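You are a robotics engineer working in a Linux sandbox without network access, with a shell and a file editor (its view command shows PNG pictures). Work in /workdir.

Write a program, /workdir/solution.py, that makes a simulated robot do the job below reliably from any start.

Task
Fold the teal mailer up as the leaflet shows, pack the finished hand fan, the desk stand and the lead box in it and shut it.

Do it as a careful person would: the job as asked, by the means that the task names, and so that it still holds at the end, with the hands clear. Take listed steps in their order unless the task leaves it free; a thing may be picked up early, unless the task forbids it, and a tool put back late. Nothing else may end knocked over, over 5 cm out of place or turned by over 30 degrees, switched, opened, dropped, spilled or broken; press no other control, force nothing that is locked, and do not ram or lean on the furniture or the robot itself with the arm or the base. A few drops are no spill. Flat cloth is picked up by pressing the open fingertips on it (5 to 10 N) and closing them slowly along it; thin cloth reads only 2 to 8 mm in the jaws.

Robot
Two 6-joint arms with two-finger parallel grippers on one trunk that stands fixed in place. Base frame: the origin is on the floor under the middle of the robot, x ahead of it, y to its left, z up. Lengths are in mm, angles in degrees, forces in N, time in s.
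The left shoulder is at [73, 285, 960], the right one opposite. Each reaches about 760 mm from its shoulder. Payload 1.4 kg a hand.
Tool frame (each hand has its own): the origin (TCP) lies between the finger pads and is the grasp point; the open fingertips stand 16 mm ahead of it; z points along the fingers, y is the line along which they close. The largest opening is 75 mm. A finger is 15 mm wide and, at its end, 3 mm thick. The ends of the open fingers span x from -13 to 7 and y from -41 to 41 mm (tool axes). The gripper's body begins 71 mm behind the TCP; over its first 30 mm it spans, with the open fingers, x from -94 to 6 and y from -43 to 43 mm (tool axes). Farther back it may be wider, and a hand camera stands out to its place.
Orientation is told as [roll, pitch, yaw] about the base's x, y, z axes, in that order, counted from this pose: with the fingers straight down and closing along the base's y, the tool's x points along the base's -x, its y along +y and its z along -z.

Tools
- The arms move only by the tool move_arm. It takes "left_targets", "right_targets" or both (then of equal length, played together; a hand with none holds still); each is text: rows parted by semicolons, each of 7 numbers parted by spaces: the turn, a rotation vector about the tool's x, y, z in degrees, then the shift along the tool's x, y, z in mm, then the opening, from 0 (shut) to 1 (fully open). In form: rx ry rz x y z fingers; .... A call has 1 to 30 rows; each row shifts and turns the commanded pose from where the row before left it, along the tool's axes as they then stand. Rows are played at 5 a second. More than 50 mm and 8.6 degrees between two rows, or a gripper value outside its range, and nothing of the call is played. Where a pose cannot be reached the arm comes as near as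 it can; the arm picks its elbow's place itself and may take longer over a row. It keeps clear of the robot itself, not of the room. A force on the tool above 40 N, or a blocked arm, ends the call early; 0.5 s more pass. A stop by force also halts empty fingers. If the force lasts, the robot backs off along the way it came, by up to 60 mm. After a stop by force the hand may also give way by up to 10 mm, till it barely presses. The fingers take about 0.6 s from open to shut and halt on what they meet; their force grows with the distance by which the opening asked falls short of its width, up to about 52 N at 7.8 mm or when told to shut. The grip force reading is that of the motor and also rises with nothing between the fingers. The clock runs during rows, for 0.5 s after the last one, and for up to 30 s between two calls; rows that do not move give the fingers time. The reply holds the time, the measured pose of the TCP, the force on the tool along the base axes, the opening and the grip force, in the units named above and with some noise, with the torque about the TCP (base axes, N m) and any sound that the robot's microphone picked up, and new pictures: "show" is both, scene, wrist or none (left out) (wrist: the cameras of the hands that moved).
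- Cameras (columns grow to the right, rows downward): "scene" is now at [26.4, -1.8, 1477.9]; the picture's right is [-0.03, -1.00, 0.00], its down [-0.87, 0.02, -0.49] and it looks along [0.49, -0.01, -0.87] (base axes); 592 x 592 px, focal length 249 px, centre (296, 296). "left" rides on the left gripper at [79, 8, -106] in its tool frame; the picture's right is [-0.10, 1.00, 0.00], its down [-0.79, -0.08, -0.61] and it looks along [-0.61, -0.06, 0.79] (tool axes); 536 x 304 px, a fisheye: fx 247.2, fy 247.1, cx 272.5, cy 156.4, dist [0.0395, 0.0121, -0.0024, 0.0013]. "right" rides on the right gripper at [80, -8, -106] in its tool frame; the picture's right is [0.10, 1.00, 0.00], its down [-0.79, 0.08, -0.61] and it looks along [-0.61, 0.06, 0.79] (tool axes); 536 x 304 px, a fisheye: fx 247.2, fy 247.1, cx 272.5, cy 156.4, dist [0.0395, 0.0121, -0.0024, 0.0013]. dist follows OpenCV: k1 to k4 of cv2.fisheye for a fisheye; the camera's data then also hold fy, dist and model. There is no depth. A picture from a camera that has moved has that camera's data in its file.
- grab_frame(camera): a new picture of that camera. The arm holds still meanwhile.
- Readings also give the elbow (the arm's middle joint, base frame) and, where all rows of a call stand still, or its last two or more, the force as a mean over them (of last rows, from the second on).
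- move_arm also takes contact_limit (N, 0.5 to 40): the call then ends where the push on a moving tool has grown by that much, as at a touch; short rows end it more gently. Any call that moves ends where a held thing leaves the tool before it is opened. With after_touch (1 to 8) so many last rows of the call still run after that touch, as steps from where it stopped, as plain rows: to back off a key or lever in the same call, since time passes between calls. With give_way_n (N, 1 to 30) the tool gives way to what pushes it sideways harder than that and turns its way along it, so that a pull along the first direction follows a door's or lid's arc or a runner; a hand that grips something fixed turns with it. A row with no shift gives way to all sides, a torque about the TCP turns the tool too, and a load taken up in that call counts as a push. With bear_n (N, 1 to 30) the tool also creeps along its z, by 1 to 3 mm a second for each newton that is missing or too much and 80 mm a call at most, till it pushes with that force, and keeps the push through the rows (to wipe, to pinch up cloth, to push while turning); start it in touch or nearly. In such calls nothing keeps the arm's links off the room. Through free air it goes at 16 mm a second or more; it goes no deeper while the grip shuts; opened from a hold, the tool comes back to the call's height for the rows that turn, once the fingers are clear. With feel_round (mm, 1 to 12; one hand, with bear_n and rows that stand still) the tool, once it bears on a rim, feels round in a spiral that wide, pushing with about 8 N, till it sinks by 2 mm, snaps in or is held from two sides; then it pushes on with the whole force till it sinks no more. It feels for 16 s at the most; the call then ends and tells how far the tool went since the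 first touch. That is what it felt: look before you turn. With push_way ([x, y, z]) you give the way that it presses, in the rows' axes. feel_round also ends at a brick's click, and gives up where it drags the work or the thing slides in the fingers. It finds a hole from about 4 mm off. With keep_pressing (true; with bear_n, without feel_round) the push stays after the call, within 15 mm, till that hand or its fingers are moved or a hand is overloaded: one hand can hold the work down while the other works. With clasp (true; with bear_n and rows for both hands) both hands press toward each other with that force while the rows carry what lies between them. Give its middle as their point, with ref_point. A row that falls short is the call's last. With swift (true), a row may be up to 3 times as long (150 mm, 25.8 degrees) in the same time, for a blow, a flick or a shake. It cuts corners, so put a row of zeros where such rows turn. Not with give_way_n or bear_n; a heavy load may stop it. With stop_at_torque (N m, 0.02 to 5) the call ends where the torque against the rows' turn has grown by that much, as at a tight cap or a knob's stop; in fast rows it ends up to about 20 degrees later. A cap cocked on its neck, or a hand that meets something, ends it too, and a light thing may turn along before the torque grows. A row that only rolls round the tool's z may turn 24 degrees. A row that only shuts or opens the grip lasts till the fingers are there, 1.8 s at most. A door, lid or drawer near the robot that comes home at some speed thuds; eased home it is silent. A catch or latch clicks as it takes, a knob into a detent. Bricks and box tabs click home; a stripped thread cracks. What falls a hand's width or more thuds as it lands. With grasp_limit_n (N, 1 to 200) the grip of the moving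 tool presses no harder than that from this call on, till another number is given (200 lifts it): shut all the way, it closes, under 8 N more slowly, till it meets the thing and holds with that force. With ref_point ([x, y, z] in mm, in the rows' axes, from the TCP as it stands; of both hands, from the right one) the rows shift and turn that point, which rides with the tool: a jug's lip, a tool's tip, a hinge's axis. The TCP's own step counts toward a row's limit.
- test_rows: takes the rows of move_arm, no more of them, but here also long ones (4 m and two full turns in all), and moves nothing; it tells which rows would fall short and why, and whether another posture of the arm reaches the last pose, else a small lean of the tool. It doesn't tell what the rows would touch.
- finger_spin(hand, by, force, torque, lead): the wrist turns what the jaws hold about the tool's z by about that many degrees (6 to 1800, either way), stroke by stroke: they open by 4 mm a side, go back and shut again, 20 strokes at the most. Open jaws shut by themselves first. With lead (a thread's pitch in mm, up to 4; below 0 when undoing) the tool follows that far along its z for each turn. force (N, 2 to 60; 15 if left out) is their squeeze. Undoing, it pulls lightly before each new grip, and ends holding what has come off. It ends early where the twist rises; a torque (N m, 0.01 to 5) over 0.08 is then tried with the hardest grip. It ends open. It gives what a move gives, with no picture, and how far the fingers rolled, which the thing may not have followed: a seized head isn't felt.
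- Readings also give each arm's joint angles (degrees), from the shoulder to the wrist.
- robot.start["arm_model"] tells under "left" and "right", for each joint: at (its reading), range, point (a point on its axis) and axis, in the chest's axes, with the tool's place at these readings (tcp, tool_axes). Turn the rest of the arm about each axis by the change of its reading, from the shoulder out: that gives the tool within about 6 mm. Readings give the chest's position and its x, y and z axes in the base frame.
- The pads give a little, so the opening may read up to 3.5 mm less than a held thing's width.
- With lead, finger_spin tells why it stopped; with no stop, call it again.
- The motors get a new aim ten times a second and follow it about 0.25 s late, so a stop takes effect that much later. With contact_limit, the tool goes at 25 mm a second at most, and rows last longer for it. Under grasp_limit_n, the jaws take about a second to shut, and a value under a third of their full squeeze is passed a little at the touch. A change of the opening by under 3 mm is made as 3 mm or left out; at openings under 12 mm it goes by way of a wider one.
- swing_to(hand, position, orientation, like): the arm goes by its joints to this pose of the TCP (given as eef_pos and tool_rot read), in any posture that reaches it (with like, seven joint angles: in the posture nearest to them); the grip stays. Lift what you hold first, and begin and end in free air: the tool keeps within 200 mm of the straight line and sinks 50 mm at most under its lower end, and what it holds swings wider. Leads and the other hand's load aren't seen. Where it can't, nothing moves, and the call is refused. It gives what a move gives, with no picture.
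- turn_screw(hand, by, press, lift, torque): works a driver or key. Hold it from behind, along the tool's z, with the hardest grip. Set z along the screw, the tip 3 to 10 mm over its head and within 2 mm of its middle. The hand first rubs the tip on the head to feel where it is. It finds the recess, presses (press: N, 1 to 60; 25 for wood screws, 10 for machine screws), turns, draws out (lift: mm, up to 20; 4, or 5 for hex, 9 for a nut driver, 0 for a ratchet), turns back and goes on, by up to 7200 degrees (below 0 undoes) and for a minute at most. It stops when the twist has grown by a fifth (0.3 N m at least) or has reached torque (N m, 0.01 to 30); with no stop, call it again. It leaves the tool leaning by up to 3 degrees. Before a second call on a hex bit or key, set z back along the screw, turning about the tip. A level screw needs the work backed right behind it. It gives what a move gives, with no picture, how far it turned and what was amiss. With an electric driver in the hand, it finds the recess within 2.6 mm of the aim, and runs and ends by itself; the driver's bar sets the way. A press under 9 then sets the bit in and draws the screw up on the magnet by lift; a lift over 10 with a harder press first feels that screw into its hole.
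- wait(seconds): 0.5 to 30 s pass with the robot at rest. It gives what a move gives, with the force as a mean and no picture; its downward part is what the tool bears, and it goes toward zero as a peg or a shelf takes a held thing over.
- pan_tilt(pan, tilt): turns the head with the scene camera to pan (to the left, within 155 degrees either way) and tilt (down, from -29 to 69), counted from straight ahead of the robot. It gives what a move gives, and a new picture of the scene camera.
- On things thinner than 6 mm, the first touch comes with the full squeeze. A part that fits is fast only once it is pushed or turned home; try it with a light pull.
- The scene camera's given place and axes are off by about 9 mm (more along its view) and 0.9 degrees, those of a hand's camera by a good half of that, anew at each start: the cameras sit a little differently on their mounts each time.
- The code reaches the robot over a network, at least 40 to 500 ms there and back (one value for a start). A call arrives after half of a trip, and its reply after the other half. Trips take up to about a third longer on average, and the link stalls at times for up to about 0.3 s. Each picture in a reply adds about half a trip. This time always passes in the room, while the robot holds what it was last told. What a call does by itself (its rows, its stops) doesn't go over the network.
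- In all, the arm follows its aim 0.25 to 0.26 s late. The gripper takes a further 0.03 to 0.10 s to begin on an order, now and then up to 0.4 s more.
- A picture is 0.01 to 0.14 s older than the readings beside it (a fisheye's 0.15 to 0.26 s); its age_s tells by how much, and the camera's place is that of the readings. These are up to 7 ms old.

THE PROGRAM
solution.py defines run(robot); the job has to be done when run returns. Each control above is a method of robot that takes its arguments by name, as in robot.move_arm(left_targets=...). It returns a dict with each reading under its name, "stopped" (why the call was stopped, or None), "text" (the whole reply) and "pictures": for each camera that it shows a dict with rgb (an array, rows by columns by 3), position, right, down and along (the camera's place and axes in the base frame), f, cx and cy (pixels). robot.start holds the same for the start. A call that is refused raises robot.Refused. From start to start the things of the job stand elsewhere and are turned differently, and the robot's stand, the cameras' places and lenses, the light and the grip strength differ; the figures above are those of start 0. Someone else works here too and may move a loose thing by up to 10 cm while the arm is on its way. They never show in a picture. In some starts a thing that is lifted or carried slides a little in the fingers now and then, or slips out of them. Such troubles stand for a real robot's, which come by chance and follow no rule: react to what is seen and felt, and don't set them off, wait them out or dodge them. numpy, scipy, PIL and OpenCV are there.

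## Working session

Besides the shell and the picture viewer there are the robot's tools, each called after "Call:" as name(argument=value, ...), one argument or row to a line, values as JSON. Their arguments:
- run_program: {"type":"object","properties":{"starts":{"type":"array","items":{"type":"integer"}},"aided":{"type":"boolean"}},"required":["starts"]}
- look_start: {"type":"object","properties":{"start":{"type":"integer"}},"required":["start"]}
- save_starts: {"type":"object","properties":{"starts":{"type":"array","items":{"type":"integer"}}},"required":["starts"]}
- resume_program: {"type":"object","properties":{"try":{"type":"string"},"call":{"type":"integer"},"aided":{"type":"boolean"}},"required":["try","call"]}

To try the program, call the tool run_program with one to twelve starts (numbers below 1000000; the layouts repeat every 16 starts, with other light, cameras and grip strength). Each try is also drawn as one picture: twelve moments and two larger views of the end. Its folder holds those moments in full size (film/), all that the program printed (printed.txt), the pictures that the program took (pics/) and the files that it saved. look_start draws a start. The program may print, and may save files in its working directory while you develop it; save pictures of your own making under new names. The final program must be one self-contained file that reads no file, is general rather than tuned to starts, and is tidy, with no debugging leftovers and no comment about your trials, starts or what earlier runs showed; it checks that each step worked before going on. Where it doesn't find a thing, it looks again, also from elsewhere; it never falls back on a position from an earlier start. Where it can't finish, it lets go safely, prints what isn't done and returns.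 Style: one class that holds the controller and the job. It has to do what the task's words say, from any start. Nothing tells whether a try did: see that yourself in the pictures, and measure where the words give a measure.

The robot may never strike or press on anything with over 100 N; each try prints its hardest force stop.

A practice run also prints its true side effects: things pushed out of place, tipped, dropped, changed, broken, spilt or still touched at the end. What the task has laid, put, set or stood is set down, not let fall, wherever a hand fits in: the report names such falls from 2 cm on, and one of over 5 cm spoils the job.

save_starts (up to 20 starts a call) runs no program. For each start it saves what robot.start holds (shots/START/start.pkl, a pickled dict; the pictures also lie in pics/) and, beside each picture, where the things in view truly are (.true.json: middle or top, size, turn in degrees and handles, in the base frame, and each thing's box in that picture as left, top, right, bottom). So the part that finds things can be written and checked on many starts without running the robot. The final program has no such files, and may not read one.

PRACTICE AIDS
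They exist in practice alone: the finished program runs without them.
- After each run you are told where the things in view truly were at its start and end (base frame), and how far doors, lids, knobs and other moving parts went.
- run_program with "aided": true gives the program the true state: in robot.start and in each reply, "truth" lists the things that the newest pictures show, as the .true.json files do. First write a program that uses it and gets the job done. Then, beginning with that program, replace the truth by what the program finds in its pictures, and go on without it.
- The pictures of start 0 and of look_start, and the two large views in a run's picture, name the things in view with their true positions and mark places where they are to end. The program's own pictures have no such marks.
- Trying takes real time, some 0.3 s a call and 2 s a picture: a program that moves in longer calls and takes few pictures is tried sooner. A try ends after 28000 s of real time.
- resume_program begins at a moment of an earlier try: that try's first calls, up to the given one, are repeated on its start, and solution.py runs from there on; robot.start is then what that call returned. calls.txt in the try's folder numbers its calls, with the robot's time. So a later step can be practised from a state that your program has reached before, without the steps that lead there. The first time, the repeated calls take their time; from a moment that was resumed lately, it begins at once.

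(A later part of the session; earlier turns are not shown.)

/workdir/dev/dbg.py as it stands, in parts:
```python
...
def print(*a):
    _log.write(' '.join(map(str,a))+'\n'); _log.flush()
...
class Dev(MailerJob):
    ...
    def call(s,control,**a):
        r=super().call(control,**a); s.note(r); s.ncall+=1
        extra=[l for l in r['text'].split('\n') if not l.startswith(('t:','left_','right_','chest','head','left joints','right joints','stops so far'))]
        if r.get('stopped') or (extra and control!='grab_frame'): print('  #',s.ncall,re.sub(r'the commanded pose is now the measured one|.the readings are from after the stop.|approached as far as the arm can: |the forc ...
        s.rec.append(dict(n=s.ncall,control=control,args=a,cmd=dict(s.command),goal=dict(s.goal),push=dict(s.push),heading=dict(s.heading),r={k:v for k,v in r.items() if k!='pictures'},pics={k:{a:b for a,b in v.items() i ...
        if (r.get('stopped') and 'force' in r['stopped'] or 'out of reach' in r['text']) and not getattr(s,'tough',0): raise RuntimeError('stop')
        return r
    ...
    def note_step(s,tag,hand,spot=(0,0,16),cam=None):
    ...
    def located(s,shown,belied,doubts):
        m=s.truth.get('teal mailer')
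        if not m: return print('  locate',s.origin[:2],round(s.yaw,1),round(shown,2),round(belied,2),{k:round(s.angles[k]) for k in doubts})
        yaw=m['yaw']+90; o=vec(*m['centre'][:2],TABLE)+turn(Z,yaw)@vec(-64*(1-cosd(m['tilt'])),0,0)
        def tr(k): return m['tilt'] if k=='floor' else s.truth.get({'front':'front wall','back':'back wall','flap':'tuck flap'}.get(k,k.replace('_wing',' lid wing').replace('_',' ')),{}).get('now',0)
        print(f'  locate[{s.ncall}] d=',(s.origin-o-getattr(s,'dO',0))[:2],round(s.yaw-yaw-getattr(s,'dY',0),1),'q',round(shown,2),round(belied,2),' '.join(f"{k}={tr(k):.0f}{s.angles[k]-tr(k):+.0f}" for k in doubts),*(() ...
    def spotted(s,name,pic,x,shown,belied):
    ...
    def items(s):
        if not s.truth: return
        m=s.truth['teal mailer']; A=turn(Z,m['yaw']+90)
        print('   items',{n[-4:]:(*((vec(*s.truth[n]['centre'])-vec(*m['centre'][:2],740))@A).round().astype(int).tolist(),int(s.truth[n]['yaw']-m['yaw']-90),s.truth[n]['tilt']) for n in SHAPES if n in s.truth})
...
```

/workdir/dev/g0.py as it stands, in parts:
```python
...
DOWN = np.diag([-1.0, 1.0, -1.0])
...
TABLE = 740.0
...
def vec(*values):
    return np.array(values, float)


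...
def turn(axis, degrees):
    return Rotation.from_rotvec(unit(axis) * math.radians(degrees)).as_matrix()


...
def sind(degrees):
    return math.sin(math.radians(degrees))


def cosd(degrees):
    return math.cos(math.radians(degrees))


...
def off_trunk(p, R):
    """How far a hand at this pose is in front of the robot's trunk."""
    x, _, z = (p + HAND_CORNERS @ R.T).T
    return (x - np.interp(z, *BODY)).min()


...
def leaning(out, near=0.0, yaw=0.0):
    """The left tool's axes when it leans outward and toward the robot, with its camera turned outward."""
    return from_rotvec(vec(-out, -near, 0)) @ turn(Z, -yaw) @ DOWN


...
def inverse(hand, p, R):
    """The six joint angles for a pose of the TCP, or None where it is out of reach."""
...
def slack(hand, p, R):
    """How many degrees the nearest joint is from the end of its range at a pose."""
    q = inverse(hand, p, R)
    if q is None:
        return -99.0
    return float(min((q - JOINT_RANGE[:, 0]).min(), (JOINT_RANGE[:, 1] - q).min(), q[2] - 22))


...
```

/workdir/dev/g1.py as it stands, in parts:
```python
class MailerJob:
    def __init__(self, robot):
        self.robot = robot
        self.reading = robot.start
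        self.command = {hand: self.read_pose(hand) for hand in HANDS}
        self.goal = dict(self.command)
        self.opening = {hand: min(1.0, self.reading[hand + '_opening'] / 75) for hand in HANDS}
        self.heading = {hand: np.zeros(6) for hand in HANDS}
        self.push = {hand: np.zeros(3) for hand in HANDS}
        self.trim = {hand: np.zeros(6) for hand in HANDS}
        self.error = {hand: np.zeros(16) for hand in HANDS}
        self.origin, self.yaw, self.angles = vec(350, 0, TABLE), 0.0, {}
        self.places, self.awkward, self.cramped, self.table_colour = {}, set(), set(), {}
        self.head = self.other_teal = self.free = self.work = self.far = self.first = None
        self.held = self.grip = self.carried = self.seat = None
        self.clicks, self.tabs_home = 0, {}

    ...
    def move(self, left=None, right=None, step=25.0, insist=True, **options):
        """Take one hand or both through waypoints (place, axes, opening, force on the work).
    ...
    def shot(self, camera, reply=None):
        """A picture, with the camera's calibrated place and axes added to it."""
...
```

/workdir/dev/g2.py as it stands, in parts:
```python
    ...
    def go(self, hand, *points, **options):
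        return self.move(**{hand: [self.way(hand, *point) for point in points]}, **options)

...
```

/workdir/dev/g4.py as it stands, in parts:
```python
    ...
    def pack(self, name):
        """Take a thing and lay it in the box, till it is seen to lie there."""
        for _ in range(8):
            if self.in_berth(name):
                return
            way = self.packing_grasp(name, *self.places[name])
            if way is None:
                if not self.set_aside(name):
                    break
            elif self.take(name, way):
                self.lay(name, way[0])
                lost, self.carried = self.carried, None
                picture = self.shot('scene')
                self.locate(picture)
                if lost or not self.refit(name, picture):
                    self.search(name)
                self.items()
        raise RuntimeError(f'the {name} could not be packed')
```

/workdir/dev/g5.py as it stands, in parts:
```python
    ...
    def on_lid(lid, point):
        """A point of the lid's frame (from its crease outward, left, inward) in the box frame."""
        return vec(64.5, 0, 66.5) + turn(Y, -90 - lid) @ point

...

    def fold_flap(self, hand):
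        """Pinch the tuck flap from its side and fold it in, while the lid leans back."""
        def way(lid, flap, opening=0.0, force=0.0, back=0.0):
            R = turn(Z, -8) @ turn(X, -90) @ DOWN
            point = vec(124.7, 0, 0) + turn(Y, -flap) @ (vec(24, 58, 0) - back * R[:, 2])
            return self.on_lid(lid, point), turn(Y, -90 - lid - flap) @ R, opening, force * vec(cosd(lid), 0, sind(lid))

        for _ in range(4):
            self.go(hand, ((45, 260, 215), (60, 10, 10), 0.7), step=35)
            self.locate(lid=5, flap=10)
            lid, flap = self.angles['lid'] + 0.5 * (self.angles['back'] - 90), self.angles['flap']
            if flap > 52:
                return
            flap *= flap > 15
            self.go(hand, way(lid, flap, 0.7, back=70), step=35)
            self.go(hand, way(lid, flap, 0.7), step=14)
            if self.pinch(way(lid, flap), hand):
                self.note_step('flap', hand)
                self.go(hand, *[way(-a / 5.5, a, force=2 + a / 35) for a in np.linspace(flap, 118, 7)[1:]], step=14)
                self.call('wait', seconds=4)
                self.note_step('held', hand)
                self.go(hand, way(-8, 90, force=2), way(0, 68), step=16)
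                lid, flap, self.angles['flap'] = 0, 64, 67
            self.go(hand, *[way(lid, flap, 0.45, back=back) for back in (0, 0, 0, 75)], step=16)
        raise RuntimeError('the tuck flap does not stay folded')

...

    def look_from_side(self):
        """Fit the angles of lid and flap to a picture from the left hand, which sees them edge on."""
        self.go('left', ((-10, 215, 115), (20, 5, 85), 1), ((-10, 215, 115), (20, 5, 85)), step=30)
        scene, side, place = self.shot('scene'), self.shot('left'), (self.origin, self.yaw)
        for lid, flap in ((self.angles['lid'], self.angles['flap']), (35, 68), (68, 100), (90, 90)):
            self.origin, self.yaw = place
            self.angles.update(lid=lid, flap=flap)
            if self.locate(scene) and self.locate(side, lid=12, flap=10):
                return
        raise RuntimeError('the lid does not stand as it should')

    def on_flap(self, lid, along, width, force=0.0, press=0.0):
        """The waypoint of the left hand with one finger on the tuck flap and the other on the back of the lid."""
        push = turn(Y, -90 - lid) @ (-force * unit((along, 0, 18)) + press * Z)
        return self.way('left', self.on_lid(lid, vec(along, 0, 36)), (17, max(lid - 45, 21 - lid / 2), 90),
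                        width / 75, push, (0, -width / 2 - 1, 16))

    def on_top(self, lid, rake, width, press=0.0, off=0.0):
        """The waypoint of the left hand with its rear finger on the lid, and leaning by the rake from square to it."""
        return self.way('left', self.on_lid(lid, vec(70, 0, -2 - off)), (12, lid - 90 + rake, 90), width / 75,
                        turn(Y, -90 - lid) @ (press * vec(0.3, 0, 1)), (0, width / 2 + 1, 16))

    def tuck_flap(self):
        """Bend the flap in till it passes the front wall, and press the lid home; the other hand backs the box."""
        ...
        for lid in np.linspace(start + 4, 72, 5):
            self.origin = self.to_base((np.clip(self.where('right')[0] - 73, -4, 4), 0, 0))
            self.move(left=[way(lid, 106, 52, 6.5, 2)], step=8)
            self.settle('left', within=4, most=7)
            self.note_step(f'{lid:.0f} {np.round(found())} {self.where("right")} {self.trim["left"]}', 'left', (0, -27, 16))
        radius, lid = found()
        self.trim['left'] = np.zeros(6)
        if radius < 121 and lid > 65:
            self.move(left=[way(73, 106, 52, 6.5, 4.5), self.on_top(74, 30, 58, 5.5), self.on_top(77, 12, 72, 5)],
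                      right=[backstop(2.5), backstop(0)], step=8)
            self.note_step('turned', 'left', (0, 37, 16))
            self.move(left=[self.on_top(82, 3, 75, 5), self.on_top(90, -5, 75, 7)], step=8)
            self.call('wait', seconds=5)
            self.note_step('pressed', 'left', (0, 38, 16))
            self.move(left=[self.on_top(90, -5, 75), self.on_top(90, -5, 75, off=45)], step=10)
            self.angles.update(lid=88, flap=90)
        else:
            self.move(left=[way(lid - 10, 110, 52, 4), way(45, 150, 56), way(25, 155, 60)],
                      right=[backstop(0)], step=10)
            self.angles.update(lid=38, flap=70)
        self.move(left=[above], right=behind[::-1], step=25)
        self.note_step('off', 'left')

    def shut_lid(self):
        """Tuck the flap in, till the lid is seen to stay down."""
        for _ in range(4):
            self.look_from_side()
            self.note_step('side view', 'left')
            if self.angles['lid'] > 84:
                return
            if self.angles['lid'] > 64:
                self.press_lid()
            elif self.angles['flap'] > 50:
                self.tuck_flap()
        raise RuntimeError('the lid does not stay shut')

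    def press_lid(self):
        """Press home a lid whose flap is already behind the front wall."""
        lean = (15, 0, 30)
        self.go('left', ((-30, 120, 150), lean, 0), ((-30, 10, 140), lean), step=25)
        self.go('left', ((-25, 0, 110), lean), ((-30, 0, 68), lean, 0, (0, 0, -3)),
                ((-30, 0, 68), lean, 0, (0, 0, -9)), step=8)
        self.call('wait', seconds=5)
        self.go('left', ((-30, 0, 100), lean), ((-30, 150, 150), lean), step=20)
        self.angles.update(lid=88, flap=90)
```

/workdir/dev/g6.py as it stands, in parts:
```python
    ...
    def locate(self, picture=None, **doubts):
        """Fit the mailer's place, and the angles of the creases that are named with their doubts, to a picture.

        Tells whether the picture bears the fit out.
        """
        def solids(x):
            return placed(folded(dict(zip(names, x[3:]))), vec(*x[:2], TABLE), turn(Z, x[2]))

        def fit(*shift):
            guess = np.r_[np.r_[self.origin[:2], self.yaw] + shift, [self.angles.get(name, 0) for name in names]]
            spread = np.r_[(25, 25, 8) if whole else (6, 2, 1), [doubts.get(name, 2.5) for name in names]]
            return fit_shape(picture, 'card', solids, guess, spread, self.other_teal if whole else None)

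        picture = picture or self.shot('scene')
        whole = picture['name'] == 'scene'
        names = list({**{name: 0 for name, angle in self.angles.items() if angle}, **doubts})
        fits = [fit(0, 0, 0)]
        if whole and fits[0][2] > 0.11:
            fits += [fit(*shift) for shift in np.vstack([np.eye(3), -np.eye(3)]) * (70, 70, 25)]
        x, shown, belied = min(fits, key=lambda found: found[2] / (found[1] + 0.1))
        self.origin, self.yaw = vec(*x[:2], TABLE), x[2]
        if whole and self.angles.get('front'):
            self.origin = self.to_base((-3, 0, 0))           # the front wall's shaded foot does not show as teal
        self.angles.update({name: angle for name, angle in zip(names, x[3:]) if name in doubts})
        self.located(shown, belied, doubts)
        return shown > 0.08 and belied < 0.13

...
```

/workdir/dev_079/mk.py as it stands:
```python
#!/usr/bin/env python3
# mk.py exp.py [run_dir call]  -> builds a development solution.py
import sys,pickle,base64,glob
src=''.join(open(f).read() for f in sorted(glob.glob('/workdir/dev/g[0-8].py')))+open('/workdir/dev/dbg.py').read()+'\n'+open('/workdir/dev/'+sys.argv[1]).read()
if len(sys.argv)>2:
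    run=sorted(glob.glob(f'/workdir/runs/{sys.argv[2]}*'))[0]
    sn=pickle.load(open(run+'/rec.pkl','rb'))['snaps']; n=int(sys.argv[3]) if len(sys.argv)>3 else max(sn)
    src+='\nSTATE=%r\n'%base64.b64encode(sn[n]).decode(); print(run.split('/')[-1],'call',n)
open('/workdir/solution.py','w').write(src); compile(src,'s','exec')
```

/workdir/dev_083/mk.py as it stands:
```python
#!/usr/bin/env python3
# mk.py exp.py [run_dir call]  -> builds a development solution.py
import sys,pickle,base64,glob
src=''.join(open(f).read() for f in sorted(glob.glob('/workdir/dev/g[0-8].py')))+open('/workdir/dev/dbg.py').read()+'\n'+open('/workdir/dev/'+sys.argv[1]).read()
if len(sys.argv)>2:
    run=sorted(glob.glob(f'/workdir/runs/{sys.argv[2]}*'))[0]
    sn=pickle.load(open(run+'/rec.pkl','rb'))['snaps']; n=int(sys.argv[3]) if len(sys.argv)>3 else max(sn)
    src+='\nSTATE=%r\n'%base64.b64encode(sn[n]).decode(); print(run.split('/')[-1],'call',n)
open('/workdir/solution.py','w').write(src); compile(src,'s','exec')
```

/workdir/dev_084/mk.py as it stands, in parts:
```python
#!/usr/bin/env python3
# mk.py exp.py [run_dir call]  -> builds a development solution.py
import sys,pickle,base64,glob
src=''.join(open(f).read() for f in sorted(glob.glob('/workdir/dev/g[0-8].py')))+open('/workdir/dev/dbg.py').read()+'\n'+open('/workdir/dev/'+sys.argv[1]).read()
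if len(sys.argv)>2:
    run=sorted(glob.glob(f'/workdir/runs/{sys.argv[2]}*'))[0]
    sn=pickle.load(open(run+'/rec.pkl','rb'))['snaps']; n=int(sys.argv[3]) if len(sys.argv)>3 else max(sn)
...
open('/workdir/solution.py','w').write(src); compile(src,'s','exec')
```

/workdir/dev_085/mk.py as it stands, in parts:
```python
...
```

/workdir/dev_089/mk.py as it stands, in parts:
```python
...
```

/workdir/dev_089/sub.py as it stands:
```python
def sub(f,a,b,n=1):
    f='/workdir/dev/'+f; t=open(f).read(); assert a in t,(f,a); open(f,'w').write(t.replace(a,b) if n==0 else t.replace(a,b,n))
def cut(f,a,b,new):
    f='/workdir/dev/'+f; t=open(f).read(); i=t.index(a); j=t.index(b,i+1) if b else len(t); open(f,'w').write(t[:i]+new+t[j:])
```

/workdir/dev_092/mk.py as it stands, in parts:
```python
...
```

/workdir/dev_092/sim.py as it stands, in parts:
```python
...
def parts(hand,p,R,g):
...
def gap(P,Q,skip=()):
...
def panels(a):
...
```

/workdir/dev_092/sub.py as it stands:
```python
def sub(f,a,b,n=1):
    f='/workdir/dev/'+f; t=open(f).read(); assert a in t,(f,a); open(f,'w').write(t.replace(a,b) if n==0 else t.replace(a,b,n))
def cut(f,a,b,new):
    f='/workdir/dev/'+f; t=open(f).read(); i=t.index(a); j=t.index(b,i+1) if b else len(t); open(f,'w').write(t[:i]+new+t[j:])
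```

```bash
cd /workdir; python3 - <<'EOF'
exec(open('/workdir/dev/sub.py').read())
sub('g5.py',"press * vec(0.3, 0, 1)","press * vec(0.15, 0, 1)")
sub('g5.py',"way(73, 106, 52, 6.5, 4.5), self.on_top(74, 30, 58, 5.5), self.on_top(77, 12, 72, 5)","way(73, 106, 52, 6.5, 4.5), self.on_top(74, 30, 58, 5), self.on_top(77, 12, 72, 4.5)")
cut('g5.py',"    def fold_flap(self, hand):","        for _ in range(4):\n            self.go(hand, ((45, 260, 215)",'''    def at_flap(self, lid, flap, opening=0.0, force=0.0, back=0.0):
        """The waypoint of a hand that takes the tuck flap from its side."""
        R = turn(Z, -8) @ turn(X, -90) @ DOWN
        point = vec(124.7, 0, 0) + turn(Y, -flap) @ (vec(24, 58, 0) - back * R[:, 2])
        return self.on_lid(lid, point), turn(Y, -90 - lid - flap) @ R, opening, force * vec(cosd(lid), 0, sind(lid))

    def fold_flap(self, hand):
        """Pinch the tuck flap and fold it in, while the lid leans back."""
        way = self.at_flap
''')
cut('g5.py',"    def look_from_side(self):","    def on_flap(",'''    def look_from_side(self):
        """Fit the angles of lid and flap to a picture from the left hand, which sees them edge on."""
        self.go('left', ((-10, 215, 115), (20, 5, 85), 1), ((-10, 215, 115), (20, 5, 85)), step=30)
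        scene, side, place, fits = self.shot('scene'), self.shot('left'), (self.origin, self.yaw), []
        for lid, flap in ((33, 66), (50, 62), (66, 55), (70, 102), (90, 90)):
            self.origin, self.yaw = place
            self.angles.update(lid=lid, flap=flap)
            if self.locate(scene) and self.locate(side, lid=12, flap=10):
                fits.append((self.misfit, self.origin, self.yaw, dict(self.angles)))
        if not fits:
            raise RuntimeError('the lid does not stand as it should')
        _, self.origin, self.yaw, self.angles = min(fits, key=lambda fit: fit[0])

    def lift_lid(self):
        """Raise a lid whose flap has come down outside the front wall, with a finger under the flap."""
        way, lid, flap = self.at_flap, self.angles['lid'], self.angles['flap']
        self.go('left', ((-40, 230, 170), (55, 10, 70), 0.5), way(lid, flap, 0.5, back=70), step=25)
        self.go('left', way(lid, flap, 0.5), way((lid + 20) / 2, flap, 0.5), way(20, flap, 0.5), step=10)
        self.note_step('lifted', 'left')
        self.go('left', way(28, flap, 0.5), way(28, flap, 0.5, back=75), ((-20, 230, 190), (35, 10, 80)), step=16)

''')
sub('g5.py',"""            if self.angles['lid'] > 84:
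                return
            if self.angles['lid'] > 64:
                self.press_lid()
            elif self.angles['flap'] > 50:
                self.tuck_flap()
""","""            lid, inside = self.angles['lid'], self.angles['lid'] + self.angles['flap'] > 155
            if inside and lid > 84:
                return
            if inside:
                self.press_lid()
            elif lid > 46:
                self.lift_lid()
            else:
                self.tuck_flap()
""")
sub('g5.py',"""        for _ in range(4):
            self.look_from_side()""","""        for _ in range(8):
            self.look_from_side()""")
sub('g5.py',"            self.angles.update(lid=88, flap=90)\n        else:","        else:")
sub('g5.py',"            self.angles.update(lid=38, flap=70)\n","")
sub('g5.py',"((-30, 150, 150), lean), step=20)\n        self.angles.update(lid=88, flap=90)","((-30, 150, 150), lean), step=20)")
sub('g6.py',"        self.origin, self.yaw = vec(*x[:2], TABLE), x[2]\n        if whole and","        self.origin, self.yaw, self.misfit = vec(*x[:2], TABLE), x[2], belied\n        if whole and")
sub('g1.py',"self.held = self.grip = self.carried = self.seat = None","self.held = self.grip = self.carried = self.seat = self.misfit = None")
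sub('dbg.py',"'q',round(shown,2),round(belied,2),' '.join(f\"{k}={tr(k)","'q',round(shown,2),round(belied,3),' '.join(f\"{k}={tr(k)")
EOF
cat > /tmp/c.py <<'EOF'
exec(open('/workdir/dev/sim.py').read())
O=vec(410,-28,TABLE)
def A(l,f): return dict(fw=90,bw=90,lid=l,tf=f,llw=87,rlw=87,**{s+k:v for s in 'lr' for k,v in dict(fe=90,be=90,ow=90,wt=85,iw=95).items()})
J=MailerJob.__new__(MailerJob)
for l,f in ((64,54),(70,62),(50,66),(20,55),(20,66),(28,60)):
  for back in (0,70):
    pt,R,*_=J.at_flap(l,f,0.5,back=back); p=O+pt-16*R[:,2]; P=parts('left',p,R,0.5); Q={k:v+O for k,v in panels(A(l,f)).items()}
    print(l,f,back,'slack',round(slack('left',p,R)),inverse('left',p,R),'low',min((round(v[:,2].min()-TABLE),k) for k,v in P.items()),'trunk',round(off_trunk(p,R)),gap(P,Q))
for lean in ((55,10,70),(35,10,80),(20,5,85),(55,10,90)): print(lean,inverse('left',O+vec(-40,230,170),leaning(*lean)))
EOF
python3 /tmp/c.py
```

```text
64 54 0 slack -48 [  23.5   73.   145.5 -135.9   30.7 -111.4] low (14, 'f-root') trunk 61 (0.0, 'f-', 'low')
64 54 70 slack -64 [   7.1   80.2  146.8 -152.    14.6 -103.2] low (9, 'f-root') trunk 52 (21.5, 'f-', 'low')
70 62 0 slack -52 [  22.7   80.9  137.7 -139.6   29.1 -122.1] low (-17, 'f-root') trunk 65 (0.0, 'f-', 'fw')
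70 62 70 slack -70 [   6.8   88.3  136.4 -157.6   13.8 -109.3] low (-23, 'f-root') trunk 57 (11.9, 'f-', 'low')
50 66 0 slack -40 [  22.1   63.6  147.6 -128.4   29.5 -109.6] low (42, 'f-root') trunk 104 (0.0, 'f-', 'llw')
50 66 70 slack -56 [   6.6   70.2  149.9 -144.5   14.2 -101.8] low (38, 'f-root') trunk 95 (24.6, 'f-', 'llw')
20 55 0 slack 7 [ 18.7  28.1 147.2 -80.7  26.5 -79.3] low (148, 'f-') trunk 192 (1.4, 'f-', 'llw')
20 55 70 slack 11 [  5.5  23.4 152.8 -77.3  13.4 -83.8] low (151, 'f-') trunk 183 (27.3, 'f-', 'llw')
20 66 0 slack -2 [ 18.9  34.2 147.5 -90.5  26.9 -87.1] low (140, 'f-root') trunk 197 (0.0, 'f-', 'llw')
20 66 70 slack -5 [  5.6  32.1 153.3 -93.1  13.6 -88.3] low (141, 'f-root') trunk 187 (24.6, 'f-', 'llw')
28 60 0 slack -9 [ 20.   36.8 150.6 -96.9  28.  -88.5] low (128, 'f-root') trunk 182 (0.0, 'f-', 'llw')
28 60 70 slack -13 [   5.9   35.9  156.5 -101.3   13.9  -89.1] low (129, 'f-root') trunk 172 (25.9, 'f-', 'llw')
(55, 10, 70) [ -2.9   7.9 121.6  39.7  34.8 -67.2]
(35, 10, 80) [  7.6   2.5 120.4  40.7  57.  -67.6]
(20, 5, 85) [ 15.4   7.3 112.1  50.1  72.1 -68. ]
(55, 10, 90) [ -2.5   4.6 125.4  38.6  34.9 -86.5]
```

```bash
cd /workdir; cat > /tmp/c.py <<'EOF'
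exec(open('/workdir/dev/sim.py').read())
O=vec(410,-28,TABLE)
def A(l,f): return dict(fw=90,bw=90,lid=l,tf=f,llw=87,rlw=87,**{s+k:v for s in 'lr' for k,v in dict(fe=90,be=90,ow=90,wt=85,iw=95).items()})
J=MailerJob.__new__(MailerJob)
res=[]
for lean in itertools.product((60,70,80),(0,15,30),(-40,-20,0,20)):
    R=leaning(*lean); out=[]; sl=[]; g=[]
    for l,f,dz,y in ((66,56,-24,74),(50,56,-14,74),(32,56,-14,74),(66,56,-24,130)):
        pt=J.on_lid(l,vec(124.7,0,0)+turn(Y,-f)@vec(44,y,0))+dz*Z; p=O+pt-16*R[:,2]
        P=parts('left',p,R,0); Q={k:v+O for k,v in panels(A(l,f)).items()}; tf=Q.pop('tf')
        sl.append(round(min(slack('left',p,R),off_trunk(p,R)))); g.append(gap(P,Q)); out.append(gap(P,{'tf':tf})[0])
    res.append((min(g)[0],lean,min(sl),min(g),out))
for r in sorted(res,reverse=True):
    if r[2]>6: print(r[1:])
EOF
python3 /tmp/c.py | head -20
```

```text
((60, 30, 20), 14, (16.0, 'f+', 'fw'), [0.0, 0.0, 0.0, 35.0])
((60, 30, 0), 13, (14.7, 'f+', 'fw'), [0.0, 0.0, 0.0, 36.7])
((70, 15, 20), 24, (12.6, 'f+', 'fw'), [0.0, 0.0, 0.0, 35.6])
((60, 30, -20), 10, (12.3, 'f+', 'low'), [0.0, 0.0, 0.0, 35.5])
((60, 30, -40), 11, (12.1, 'f+', 'low'), [0.0, 0.0, 0.0, 33.9])
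((60, 15, 0), 27, (8.1, 'f-root', 'lid'), [0.0, 0.0, 0.0, 36.7])
((60, 15, 20), 27, (7.8, 'f-root', 'lid'), [0.0, 0.0, 0.0, 35.0])
((60, 15, -20), 29, (6.6, 'f+', 'low'), [0.0, 0.0, 0.0, 35.4])
((70, 15, 0), 23, (6.3, 'f+', 'lwt'), [0.0, 0.0, 0.0, 37.0])
((60, 15, -40), 27, (6.2, 'f+', 'low'), [0.0, 0.0, 0.0, 33.8])
((80, 0, 20), 9, (1.8, 'f+', 'low'), [5.4, 0.0, 0.0, 36.2])
((70, 0, 20), 19, (1.8, 'f-root', 'llw'), [0.0, 0.0, 0.0, 35.6])
((70, 15, -40), 21, (1.3, 'f-', 'low'), [0.0, 0.0, 0.0, 34.4])
((60, 0, -20), 29, (0.6, 'f+', 'lwt'), [0.0, 0.0, 0.0, 35.3])
((70, 15, -20), 22, (0.3, 'f+', 'low'), [0.0, 0.0, 0.0, 35.8])
((70, 0, 0), 19, (0.1, 'f+', 'lwt'), [0.0, 0.0, 0.0, 37.0])
((80, 0, 0), 9, (0.0, 'f+', 'fw'), [3.8, 0.0, 0.0, 37.4])
((80, 0, -20), 8, (0.0, 'f+', 'fw'), [3.0, 0.0, 0.0, 36.5])
((80, 0, -40), 8, (0.0, 'f+', 'fw'), [4.2, 0.0, 0.0, 35.2])
((70, 0, -20), 18, (0.0, 'f+', 'fw'), [0.0, 0.0, 0.0, 35.8])
```

```bash
cd /workdir; python3 - <<'EOF'
exec(open('/workdir/dev/sub.py').read())
cut('g5.py',"    def at_flap(self","        for _ in range(4):\n            self.go(hand, ((45, 260, 215)",'''    def fold_flap(self, hand):
        """Pinch the tuck flap from its side and fold it in, while the lid leans back."""
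        def way(lid, flap, opening=0.0, force=0.0, back=0.0):
            R = turn(Z, -8) @ turn(X, -90) @ DOWN
            point = vec(124.7, 0, 0) + turn(Y, -flap) @ (vec(24, 58, 0) - back * R[:, 2])
            return self.on_lid(lid, point), turn(Y, -90 - lid - flap) @ R, opening, force * vec(cosd(lid), 0, sind(lid))

''')
cut('g5.py',"    def lift_lid(self):","    def on_flap(",'''    def lift_lid(self):
        """Raise a lid whose flap has come down outside the front wall, with the fingertips under the flap."""
        def way(lid, across, below):
            point = vec(124.7, 0, 0) + turn(Y, -self.angles['flap']) @ vec(44, across, 0)
            return self.on_lid(lid, point) - below * Z, (68, 22, 20), 0

        lid = self.angles['lid']
        self.go('left', ((-60, 220, 130), (55, 20, 30), 0), way(lid, 145, 24), step=25)
        self.go('left', way(lid, 74, 24), way((lid + 24) / 2, 74, 14), way(24, 74, 14), step=8)
        self.note_step('lifted', 'left')
        self.go('left', way(30, 74, 22), way(30, 160, 22), step=12)

''')
EOF
cat > dev/e60.py <<'EOF'
def exp(s):
    s.snap=lambda:0
    above = s.way('left', (-20, 130, 210), (20, 10, 90), 0.72)
    s.move(left=[above, s.on_top(33,-10,75,off=50), s.on_top(40,-10,75,1)],step=20)
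    s.move(left=[s.on_top(60,-5,75,2), s.on_top(88,-5,75,7)],step=8); s.call('wait',seconds=4)
    s.move(left=[s.on_top(70,-5,75), s.on_top(70,-5,75,off=45),above],step=10)
    s.shut_lid()
EOF
python3 dev/mk.py e60.py 093_start39 391
```

```text
093_start39 call 391
```

Call:
resume_program(
  try="093_start39",
  call=391,
  aided=true,
)

```text
start 39: the program ran to its end; ended at 753 s after 0 calls; force stops 0; side effects: none; picture: runs/097_start39/film.png
truly, at the start (base frame, mm): teal mailer middle [418.0, 53.0, 741.0], turned -109.0 degrees; finished hand fan middle [584.0, 278.0, 762.0], turned 148.0 degrees; teal mailer inside top [422.0, 52.0, 743.0], turned -109.0 degrees; desk stand middle [567.0, -212.0, 753.0], turned 3.0 degrees; lead box middle [363.0, -275.0, 751.0], turned 17.0 degrees; teal mailer front wall middle [327.0, 84.0, 741.0], turned to 0.0 degrees (shut 90.0, open 0.0); teal mailer left front ear middle [373.0, 215.0, 741.0], turned to -0.0 degrees (shut 90.0, open 0.0); teal mailer right inner wall middle [348.0, -153.0, 741.0], turned to 0.0 degrees (shut 90.0, open 0.0); teal mailer right front ear middle [283.0, -47.0, 741.0], turned to -0.0 degrees (shut 90.0, open 0.0); teal mailer right wall top middle [359.0, -119.0, 741.0], turned to 0.0 degrees (shut 90.0, open 0.0); teal mailer right outer wall middle [371.0, -85.0, 741.0], turned to 0.0 degrees (shut 90.0, open 0.0); teal mailer left outer wall middle [466.0, 191.0, 741.0], turned to 0.0 degrees (shut 90.0, open 0.0); teal mailer left wall top middle [477.0, 225.0, 741.0], turned to 0.0 degrees (shut 90.0, open 0.0); teal mailer back wall middle [510.0, 22.0, 741.0], turned to -0.0 degrees (shut 90.0, open 0.0); teal mailer right back ear middle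 [463.0, -109.0, 741.0], turned to 0.0 degrees (shut 90.0, open 0.0); teal mailer left inner wall middle [489.0, 258.0, 741.0], turned to 0.0 degrees (shut 90.0, open 0.0)
truly, at the end (base frame, mm): teal mailer middle [410.0, -30.0, 741.0], turned -87.0 degrees; finished hand fan middle [387.0, -31.0, 765.0], turned -87.0 degrees; teal mailer inside top [414.0, -29.0, 743.0], turned -87.0 degrees; teal mailer left lid wing middle [412.0, 74.0, 846.0], turned to 86.5 degrees (shut 90.0, open 0.0); teal mailer left wall top middle [404.0, 80.0, 807.0], turned to 80.8 degrees (shut 90.0, open 0.0); teal mailer left outer wall middle [404.0, 84.0, 774.0], turned to 89.6 degrees (shut 90.0, open 0.0); teal mailer left inner wall middle [404.0, 77.0, 776.0], turned to 98.5 degrees (shut 90.0, open 0.0); teal mailer right lid wing middle [422.0, -133.0, 846.0], turned to 86.2 degrees (shut 90.0, open 0.0); teal mailer right wall top middle [415.0, -140.0, 807.0], turned to 85.5 degrees (shut 90.0, open 0.0); teal mailer right outer wall middle [415.0, -143.0, 774.0], turned to 89.6 degrees (shut 90.0, open 0.0); teal mailer right inner wall middle [415.0, -136.0, 775.0], turned to 93.8 degrees (shut 90.0, open 0.0); teal mailer lid middle [438.0, -28.0, 858.0], turned to 32.9 degrees (shut 90.0, open 0.0); teal mailer tuck flap middle [374.0, -31.0, 905.0], turned to 66.4 degrees (shut 90.0, open 0.0); teal mailer front wall middle [345.0, -33.0, 774.0], turned to 89.5 degrees (shut 90.0, open 0.0); folded orange t-shirt middle [460.0, -524.0, 769.0], turned -89.0 degrees; folded orange t-shirt middle [466.0, -532.0, 749.0], turned -91.0 degrees
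truly, parts that move: teal mailer front wall turns from 90 (shut) to 0 (open) degrees: 0 at the start, 0 to 89.5 on the way, 89.5 at the end; teal mailer left front ear turns from 90 (shut) to 0 (open) degrees: -0 at the start, -0 to -0 on the way, -0 at the end; teal mailer right inner wall turns from 90 (shut) to 0 (open) degrees: 0 at the start, 0 to 93.8 on the way, 93.8 at the end; teal mailer right front ear turns from 90 (shut) to 0 (open) degrees: -0 at the start, -0 to -0 on the way, -0 at the end; teal mailer right wall top turns from 90 (shut) to 0 (open) degrees: 0 at the start, 0 to 85.5 on the way, 85.5 at the end; teal mailer right outer wall turns from 90 (shut) to 0 (open) degrees: 0 at the start, 0 to 89.6 on the way, 89.6 at the end; teal mailer left outer wall turns from 90 (shut) to 0 (open) degrees: 0 at the start, 0 to 89.6 on the way, 89.6 at the end; teal mailer left wall top turns from 90 (shut) to 0 (open) degrees: 0 at the start, 0 to 80.8 on the way, 80.8 at the end
```

```bash
cd /workdir; sed 's/| box/|/; s/liw=.*  tabl.*//' runs/097_start39/log.txt | cut -c1-170
```

```text
EXC RuntimeError('the left hand cannot reach [463.   9. 934.]') ['run:2019', 'exp:2040', 'move:432', 'aim:445', 'joints_for:390', 'within_reach:164']
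== MARK end call 391 t 752.5
```

```bash
cd /workdir; cat > dev/e60.py <<'EOF'
def exp(s):
    s.snap=lambda:0
    above = s.way('left', (-20, 130, 210), (20, 10, 90), 0.72)
    s.move(left=[above, s.on_flap(11,152,54), s.on_top(35,45,54,off=15)],step=20)
    s.move(left=[s.on_top(60,10,75,2), s.on_top(88,-5,75,7)],step=8); s.call('wait',seconds=4)
    s.move(left=[s.on_top(70,-5,75), s.on_top(70,-5,75,off=45),above],step=10)
    s.shut_lid()
EOF
python3 dev/mk.py e60.py 093_start39 391; awk '/MARK fold_sides/{f=1} f' runs/093_start49/log.txt | head -22 | sed 's/| box.*//' | cut -c1-190;  grep -h "items" runs/093_start*/log.txt | grep "fan': (-[12]" | sort | uniq | awk 'NR%2==0' | cut -c1-150 | head -30
```

```text
093_start39 call 391
== MARK fold_sides call 286 t 506.1
  spot[290] desk stand right [ 560.6 -296.1  -90.7] d= [ 0.6 -1.8] 0.3 q 0.93 0.02
  spot[293] desk stand right [ 558.6 -298.7  -91. ] d= [-1.4 -4.3] -0.0 q 0.78 0.03
[297] shut: r [ 192.8 -346.1    5.2] e=[-1.2 -1.3 -1.8] r=0.5 F=[ 1.4 -0.4  0.1] o=37.8
  locate[301] d= [0.4 1.5] -0.8 q 0.94 0.04  
  seat[303] desk stand [-2.9 -2.3 -0.1] q 0.71 0.02 d= [-1.4  1.5 -0.1] tilt 1
[307] over: r [12.3 41.6 64.9] e=[ 0.5 -2.6  0.8] r=0.8 F=[ 0.1 -0.6  1.4] o=37.1
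   items {' fan': (143, 347, 22, -92, 0), 'tand': (-14, -295, 57, -90, 1), ' box': (273, -341, 11, 0, 0)}
[309] down: r [41.9 42.9 16.5] e=[ 2.1 -1.2  0.3] r=0.3 F=[-1.5 -0.9  0.9] o=37.1
  locate[312] d= [0.1 1. ] -0.1 q 0.88 0.04  
  spot[312] desk stand scene [417.9 107.1  85.7] d= [3.8 2.5] -0.3 q 0.88 0.09
   items {' fan': (126, 349, 22, -90, 0), 'tand': (30, 52, 16, -91, 0), ' box': (280, -334, 11, 2, 0)}
aside lead box (0, -25, 0) [ 648.4 -294.5  740. ] [ 448. -292.  740.] 0
  spot[315] lead box right [ 643.8 -294.5   -0.8] d= [ 0.8 -1.1] 0.2 q 0.78 0.03
  spot[318] lead box right [ 645.8 -293.2   -0.6] d= [2.8 0.2] 0.4 q 0.79 0.03
[322] shut: r [ 283.5 -333.3    5. ] e=[ 3.5  3.1 -2. ] r=1.1 F=[2.6 0.8 1.9] o=41.9
  seat[326] lead box [ 6.3 -2.  -1.6] q 0.73 0.03 d= [-0.4 -1.4 -0.8] tilt 1
  spot[332] lead box right [ 449.  -290.8   -0.7] d= [ 4.  -0.4] 0.3 q 0.78 0.04
[332] aside: r [  57.5 -343.5   76. ] e=[-6.8  1.3 -2.9] r=1.4 F=[ 1.7 -0.7 -0.2] o=75.1
  spot[335] lead box right [ 447.5 -289.9   -0.8] d= [2.4 0.5] 0.2 q 0.78 0.03
  spot[338] lead box right [ 444.6 -290.2   -1.4] d= [-0.4  0.2] -0.4 q 0.8 0.03
[340] shut: r [  81.4 -340.7    6. ] e=[-2.3  1.  -1. ] r=0.6 F=[-1.6  1.   0.1] o=41.9
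   items {' fan': (-10, 302, 65, -91, 1), 'tand': (35, 48, 16, 90, 0), ' box': (41, -44, 14, -90, 0)}
   items {' fan': (-11, 300, 64, -92, 0), 'tand': (35, 53, 16, 88, 0), ' box': (42, -38, 14, -89, 0)}
   items {' fan': (-12, 300, 59, -91, 1), 'tand': (33, 48, 16, 87, 0), ' box': (44, -44, 14, 90, 0)}
   items {' fan': (-15, 0, 25, -89, 0), 'tand': (42, 53, 16, 92, 0), ' box': (44, -43, 14, 90, 0)}
   items {' fan': (-15, 294, 72, -92, 2), 'tand': (40, 52, 16, -88, 0), ' box': (42, -43, 14, -89, 0)}
   items {' fan': (-17, -1, 25, -90, 0), 'tand': (43, 52, 16, 90, 0), ' box': (42, -47, 14, 91, 0)}
   items {' fan': (-17, 1, 25, -89, 0), 'tand': (37, 55, 16, 87, 0), ' box': (43, -40, 14, 90, 0)}
   items {' fan': (-18, -1, 25, -90, 0), 'tand': (38, 48, 16, 86, 0), ' box': (43, -44, 14, 89, 0)}
   items {' fan': (-18, 295, 65, -91, 10), 'tand': (36, 53, 16, 88, 0), ' box': (42, -38, 14, -89, 0)}
   items {' fan': (-19, 1, 25, -90, 0), 'tand': (40, 52, 16, 88, 0), ' box': (42, -45, 14, 91, 0)}
   items {' fan': (-20, -1, 25, -90, 0), 'tand': (41, 52, 16, -87, 0), ' box': (43, -43, 14, -90, 0)}
   items {' fan': (-20, -2, 25, -89, 0), 'tand': (59, 51, 16, 93, 0), ' box': (42, -46, 14, 91, 0)}
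   items {' fan': (-20, 294, 61, -92, 11), 'tand': (28, 59, 16, -94, 0), ' box': (43, -43, 14, 90, 0)}
   items {' fan': (-21, 1, 25, -89, 0), 'tand': (54, 55, 16, 94, 0), ' box': (44, -43, 14, 90, 0)}
   items {' fan': (-22, -2, 25, -90, 0), 'tand': (54, 43, 16, 89, 0), ' box': (43, -47, 14, 90, 0)}
   items {' fan': (-24, 1, 25, -90, 0), 'tand': (-6, 54, 16, -60, 0), ' box': (43, -43, 14, -89, 0)}
```

Call:
resume_program(
  try="093_start39",
  call=391,
  aided=true,
)

```text
start 39: the program ran to its end; ended at 917 s after 83 calls; force stops 0; side effects: none; picture: runs/098_start39/film.png
truly, at the start (base frame, mm): teal mailer middle [418.0, 53.0, 741.0], turned -109.0 degrees; finished hand fan middle [584.0, 278.0, 762.0], turned 148.0 degrees; teal mailer inside top [422.0, 52.0, 743.0], turned -109.0 degrees; desk stand middle [567.0, -212.0, 753.0], turned 3.0 degrees; lead box middle [363.0, -275.0, 751.0], turned 17.0 degrees; teal mailer front wall middle [327.0, 84.0, 741.0], turned to 0.0 degrees (shut 90.0, open 0.0); teal mailer left front ear middle [373.0, 215.0, 741.0], turned to -0.0 degrees (shut 90.0, open 0.0); teal mailer right inner wall middle [348.0, -153.0, 741.0], turned to 0.0 degrees (shut 90.0, open 0.0); teal mailer right front ear middle [283.0, -47.0, 741.0], turned to -0.0 degrees (shut 90.0, open 0.0); teal mailer right wall top middle [359.0, -119.0, 741.0], turned to 0.0 degrees (shut 90.0, open 0.0); teal mailer right outer wall middle [371.0, -85.0, 741.0], turned to 0.0 degrees (shut 90.0, open 0.0); teal mailer left outer wall middle [466.0, 191.0, 741.0], turned to 0.0 degrees (shut 90.0, open 0.0); teal mailer left wall top middle [477.0, 225.0, 741.0], turned to 0.0 degrees (shut 90.0, open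 0.0); teal mailer back wall middle [510.0, 22.0, 741.0], turned to -0.0 degrees (shut 90.0, open 0.0); teal mailer right back ear middle [463.0, -109.0, 741.0], turned to 0.0 degrees (shut 90.0, open 0.0); teal mailer left inner wall middle [489.0, 258.0, 741.0], turned to 0.0 degrees (shut 90.0, open 0.0)
truly, at the end (base frame, mm): teal mailer middle [289.0, 5.0, 741.0], turned -127.0 degrees; teal mailer left wall top middle [355.0, 92.0, 807.0], turned to 88.7 degrees (shut 90.0, open 0.0); teal mailer left outer wall middle [357.0, 95.0, 774.0], turned to 89.6 degrees (shut 90.0, open 0.0); teal mailer right wall top middle [222.0, -83.0, 807.0], turned to 89.5 degrees (shut 90.0, open 0.0); teal mailer left inner wall middle [353.0, 89.0, 775.0], turned to 90.7 degrees (shut 90.0, open 0.0); teal mailer right outer wall middle [220.0, -86.0, 774.0], turned to 89.6 degrees (shut 90.0, open 0.0); teal mailer right lid wing middle [227.0, -77.0, 780.0], turned to 89.1 degrees (shut 90.0, open 0.0); teal mailer right inner wall middle [225.0, -80.0, 775.0], turned to 89.9 degrees (shut 90.0, open 0.0); teal mailer back wall middle [339.0, -34.0, 774.0], turned to 91.2 degrees (shut 90.0, open 0.0); teal mailer lid middle [289.0, 4.0, 804.0], turned to 91.0 degrees (shut 90.0, open 0.0); teal mailer front wall middle [237.0, 43.0, 774.0], turned to 89.2 degrees (shut 90.0, open 0.0); folded orange t-shirt middle [460.0, -524.0, 769.0], turned -89.0 degrees; folded orange t-shirt middle [466.0, -532.0, 749.0], turned -91.0 degrees; narrow black plug middle [501.0, 588.0, 745.0], turned -90.0 degrees; black charging lead middle [379.0, 613.0, 742.0]
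truly, parts that move: teal mailer front wall turns from 90 (shut) to 0 (open) degrees: 0 at the start, 0 to 91.2 on the way, 89.2 at the end; teal mailer left front ear turns from 90 (shut) to 0 (open) degrees: -0 at the start, -0 to -0 on the way, -0 at the end; teal mailer right inner wall turns from 90 (shut) to 0 (open) degrees: 0 at the start, 0 to 94 on the way, 89.9 at the end; teal mailer right front ear turns from 90 (shut) to 0 (open) degrees: -0 at the start, -0 to -0 on the way, -0 at the end; teal mailer right wall top turns from 90 (shut) to 0 (open) degrees: 0 at the start, 0 to 89.6 on the way, 89.5 at the end; teal mailer right outer wall turns from 90 (shut) to 0 (open) degrees: 0 at the start, 0 to 89.6 on the way, 89.6 at the end; teal mailer left outer wall turns from 90 (shut) to 0 (open) degrees: 0 at the start, 0 to 89.7 on the way, 89.6 at the end; teal mailer left wall top turns from 90 (shut) to 0 (open) degrees: 0 at the start, 0 to 88.9 on the way, 88.7 at the end
```

```bash
cd /workdir; sed 's/| box/|/; s/liw=.*  tabl.*//' runs/098_start39/log.txt | cut -c1-170
```

```text
  locate[400] d= [-2.3 -1.7] -0.2 q 0.45 0.031  | 365 -29 741 -4 0 fw=90 
  locate[400] d= [ 4.5 -4.9] 1.1 q 0.53 0.114 lid=61-34 flap=65-10 | 365 -29 741 -4 0 fw=90 
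  locate[400] d= [-2.2 -1.4] -0.2 q 0.46 0.026  | 365 -29 741 -4 0 fw=90 
  locate[400] d= [ 4.  -4.8] 1.3 q 0.53 0.115 lid=61-30 flap=65-13 | 365 -29 741 -4 0 fw=90 
  locate[400] d= [-2.  -1.4] -0.2 q 0.45 0.031  | 365 -29 741 -4 0 fw=90 
  locate[400] d= [ 3.4 -4.7] 0.8 q 0.53 0.115 lid=61-29 flap=65-22 | 365 -29 741 -4 0 fw=90 
  locate[400] d= [-2.3 -1.4] -0.2 q 0.46 0.026  | 365 -29 741 -4 0 fw=90 
  locate[400] d= [ 1.1 -3.8] -0.2 q 0.56 0.128 lid=61-10 flap=65+51 | 365 -29 741 -4 0 fw=90 
  locate[400] d= [-2.2 -1.4] -0.2 q 0.46 0.026  | 365 -29 741 -4 0 fw=90 
  locate[400] d= [ 2.7 -3.7] 0.6 q 0.63 0.134 lid=61+37 flap=65+26 | 365 -29 741 -4 0 fw=90 
[400] side view: l [  9.  214.1 112.9] e=[ 0.8 -1.3 -2.1] r=0.9 F=[-0.5 -0.7  1.1] o=74.5
  locate[403] d= [-2.1 -1.3] -0.4 q 0.45 0.032  | 365 -29 741 -4 0 fw=90 
  locate[405] d= [-2.4 -1.5] -0.4 q 0.45 0.033  | 365 -29 741 -4 0 fw=90 
[406] A: l [-37.6   1.5 149.7] e=[-2.9  1.5 -4.1] r=1.0 F=[ 0.6 -0.1  1.3] o=53.7
[411] 47 [115.  43.] [ 80.2 -14.3  35.2] [-0.4 -0.8 -1.9 -3.7  1.3 -1.2]: l [-37.8  -3.3 119.9] e=[-0.2 -3.3  7.4] r=1.0 F=[-5.1 -0.4  5.5] o=51.3
[412] 53 [116.  53.] [ 76.4 -14.2  35.2] [-0.4 -0.8 -1.9 -3.7  1.3 -1.2]: l [-45.7   2.6 102.8] e=[-3.8  2.6  1.7] r=2.0 F=[-4.2 -1.3  2.5] o=51.3
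[415] 60 [110.  60.] [ 78.3 -16.4  35.2] [-0.1 -1.3 -0.5 -6.7  3.4 -1.2]: l [-43.4  -1.6  87.6] e=[ 1.7 -1.6 -1.7] r=1.2 F=[-9.8  3.9  1.1] o=51.3
[419] 66 [119.  65.] [ 54.9 -14.9  36.7] [ 1.8 -0.3  0.1  6.2 -4.6  1.5]: l [-53.9  -1.9  78.7] e=[-7.  -1.9  1.5] r=1.0 F=[ 0.4 -0.9  3.5] o=50.7
[423] 72 [106.  66.] [ 58.3 -14.6  36.4] [ 1.2  2.   1.1  1.8 -4.   1.5]: l [-40.6  -9.6  75.6] e=[ 6.8 -9.6 10.6] r=3.2 F=[-5.2  2.8 14.9] o=50.7
[424] turned: l [-8.4 -0.5 72.5] e=[ -5.1  -0.5 -11.7] r=0.7 F=[-1.7  1.4  0.8] o=72.1
[426] pressed: l [-17.6   4.9  64.1] e=[-11.6   4.9  -4.4] r=2.8 F=[-0.4  0.9 12.4] o=75.1
[428] off: l [-23.1 124.9 207.2] e=[ 0.8 -1.6 -2.8] r=0.9 F=[ 1.7 -1.5  0.8] o=54.1
  locate[432] d= [-18.6  -4.6] 9.1 q 0.16 0.024  | 287 3 741 -32 0 fw=91 
  locate[432] d= [-3.4 -3.5] 7.0 q 0.42 0.161 lid=77-35 flap=62+4 | 287 3 741 -32 0 fw=91 
  locate[432] d= [-18.4  -2.2] 8.1 q 0.16 0.021  | 287 3 741 -32 0 fw=91 
  locate[432] d= [-3.7 -0.5] 6.3 q 0.46 0.151 lid=77-11 flap=62+4 | 287 3 741 -32 0 fw=91 
  locate[432] d= [-5.2 -3.2] 3.1 q 0.15 0.025  | 287 3 741 -32 0 fw=91 
  locate[432] d= [-0.4 -4. ] 1.6 q 0.54 0.098 lid=77+2 flap=62-5 | 287 3 741 -32 0 fw=91 
  locate[432] d= [-17.4   0.8] 7.3 q 0.16 0.018  | 287 3 741 -32 0 fw=91 
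  locate[432] d= [-5.7 -0.4] 4.1 q 0.48 0.158 lid=77-4 flap=62+40 | 287 3 741 -32 0 fw=91 
  locate[432] d= [-17.1   0.2] 7.6 q 0.16 0.02  | 287 3 741 -32 0 fw=91 
  locate[432] d= [-5.2 -0.6] 4.3 q 0.51 0.163 lid=77+13 flap=62+28 | 287 3 741 -32 0 fw=91 
[432] side view: l [-16.3 205.5 112.9] e=[-0.4  0.5 -2.1] r=0.6 F=[0.3 0.2 0.4] o=75.1
[435] lifted: l [-33.2  76.3 167. ] e=[-3.5  2.3 -6.2] r=1.4 F=[ 0.1 -0.4 -2.2] o=0.0
  locate[440] d= [-6.8  0.6] -1.4 q 0.47 0.052  | 283 -1 741 -30 0 fw=91 
  locate[440] d= [-5.6 -4. ] -2.2 q 0.73 0.044 lid=23+1 flap=54+12 | 283 -1 741 -30 0 fw=91 
  locate[440] d= [-4.6 -2.1] -0.1 q 0.46 0.085  | 283 -1 741 -30 0 fw=91 
  locate[440] d= [-3.7 -5.8] -0.4 q 0.74 0.044 lid=23+2 flap=54+8 | 283 -1 741 -30 0 fw=91 
  locate[440] d= [-6.9  2.7] 0.8 q 0.44 0.102  | 283 -1 741 -30 0 fw=91 
  locate[440] d= [-4.  -3.7] -0.2 q 0.73 0.057 lid=23+5 flap=54+1 | 283 -1 741 -30 0 fw=91 
  locate[440] d= [0.4 2.3] 0.8 q 0.47 0.08  | 283 -1 741 -30 0 fw=91 
  locate[440] d= [-2.9 -4.4] 0.3 q 0.74 0.056 lid=23+4 flap=54+48 | 283 -1 741 -30 0 fw=91 
  locate[440] d= [1.4 3.1] 0.9 q 0.48 0.083  | 283 -1 741 -30 0 fw=91 
  locate[440] d= [ 0.5 -4.8] 2.0 q 0.75 0.08 lid=23+19 flap=54+36 | 283 -1 741 -30 0 fw=91 
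[440] side view: l [ -5.7 224.6 111.2] e=[ 1.2  1.  -3.8] r=0.8 F=[2.6 0.3 0. ] o=74.5
  locate[443] d= [-4.7 -1.2] -0.2 q 0.44 0.05  | 283 -1 741 -30 0 fw=91 
[444] A: l [-15.6   2.7 178.9] e=[19.   2.7 25. ] r=5.9 F=[-1.1  1.3 17.2] o=53.4
[449] 47 [118.  49.] [ 77.4 -12.   39.4] [-0.3 -1.4 -1.5 -5.1 -0.1 -0.7]: l [-44.9   5.2 111.2] e=[-7.3  5.2 -1.2] r=1.7 F=[-9.7  3.3  2.5] o=51.3
[453] 53 [121.  54.] [ 75.2 -12.2  39.4] [ 0.1  1.2 -0.3 -7.  -0.5 -1.8]: l [-50.8   2.7 101.6] e=[-8.8  2.7  0.5] r=2.0 F=[-10.1   3.4  17. ] o=51.3
[457] 60 [121.  57.] [ 74.  -12.   39.3] [-0.5  2.   1.3 -7.   0.5 -1.2]: l [-53.2   3.7  95. ] e=[-8.1  3.7  5.7] r=1.5 F=[-14.8   2.5  28.3] o=52.0
  # 459 stopped in row 1 (left hand): the held thing left the tool; 
[461] 66 [102.  68.] [75.2 -7.  40. ] [0. 0. 0. 0. 0. 0.]: l [-37.    2.1  71.3] e=[-0.5 -2.   2.9] r=0.5 F=[-0.6 -0.8  1.6] o=52.7
[465] 72 [105.  70.] [71.7 -6.6 40.4] [ 1.  -0.   0.1  1.7 -2.8  0. ]: l [-40.2   1.1  69. ] e=[7.2 1.1 4. ] r=1.7 F=[-3.3  3.4  1.6] o=52.4
[466] turned: l [ 3.2  3.4 82.8] e=[ 6.5  3.4 -1.4] r=2.4 F=[-0.4  0.8  3.1] o=72.1
[468] pressed: l [-5.7  3.7 69.1] e=[0.3 3.7 0.5] r=1.3 F=[-0.6  0.6 12.6] o=74.8
[470] off: l [-29.6 126.2 213.6] e=[-3.1 -0.5  3.6] r=0.4 F=[ 1.2 -0.6 -1.6] o=54.1
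  locate[474] d= [ -7.1 -11.6] 2.1 q 0.05 0.049  | 289 5 741 -37 0 fw=89 
  locate[474] d= [-7.5 -7.6] 0.6 q 0.05 0.06  | 289 5 741 -37 0 fw=89 
  locate[474] d= [-10.8  -4.2] 0.3 q 0.04 0.071  | 289 5 741 -37 0 fw=89 
  locate[474] d= [-2.  -1.9] -0.0 q 0.05 0.026  | 289 5 741 -37 0 fw=89 
  locate[474] d= [-2.3 -0.7] -0.4 q 0.05 0.027  | 289 5 741 -37 0 fw=89 
EXC RuntimeError('the lid does not stand as it should') ['run:2019', 'exp:2043', 'shut_lid:1675', 'look_from_side:1602']
== MARK end call 474 t 916.6
```

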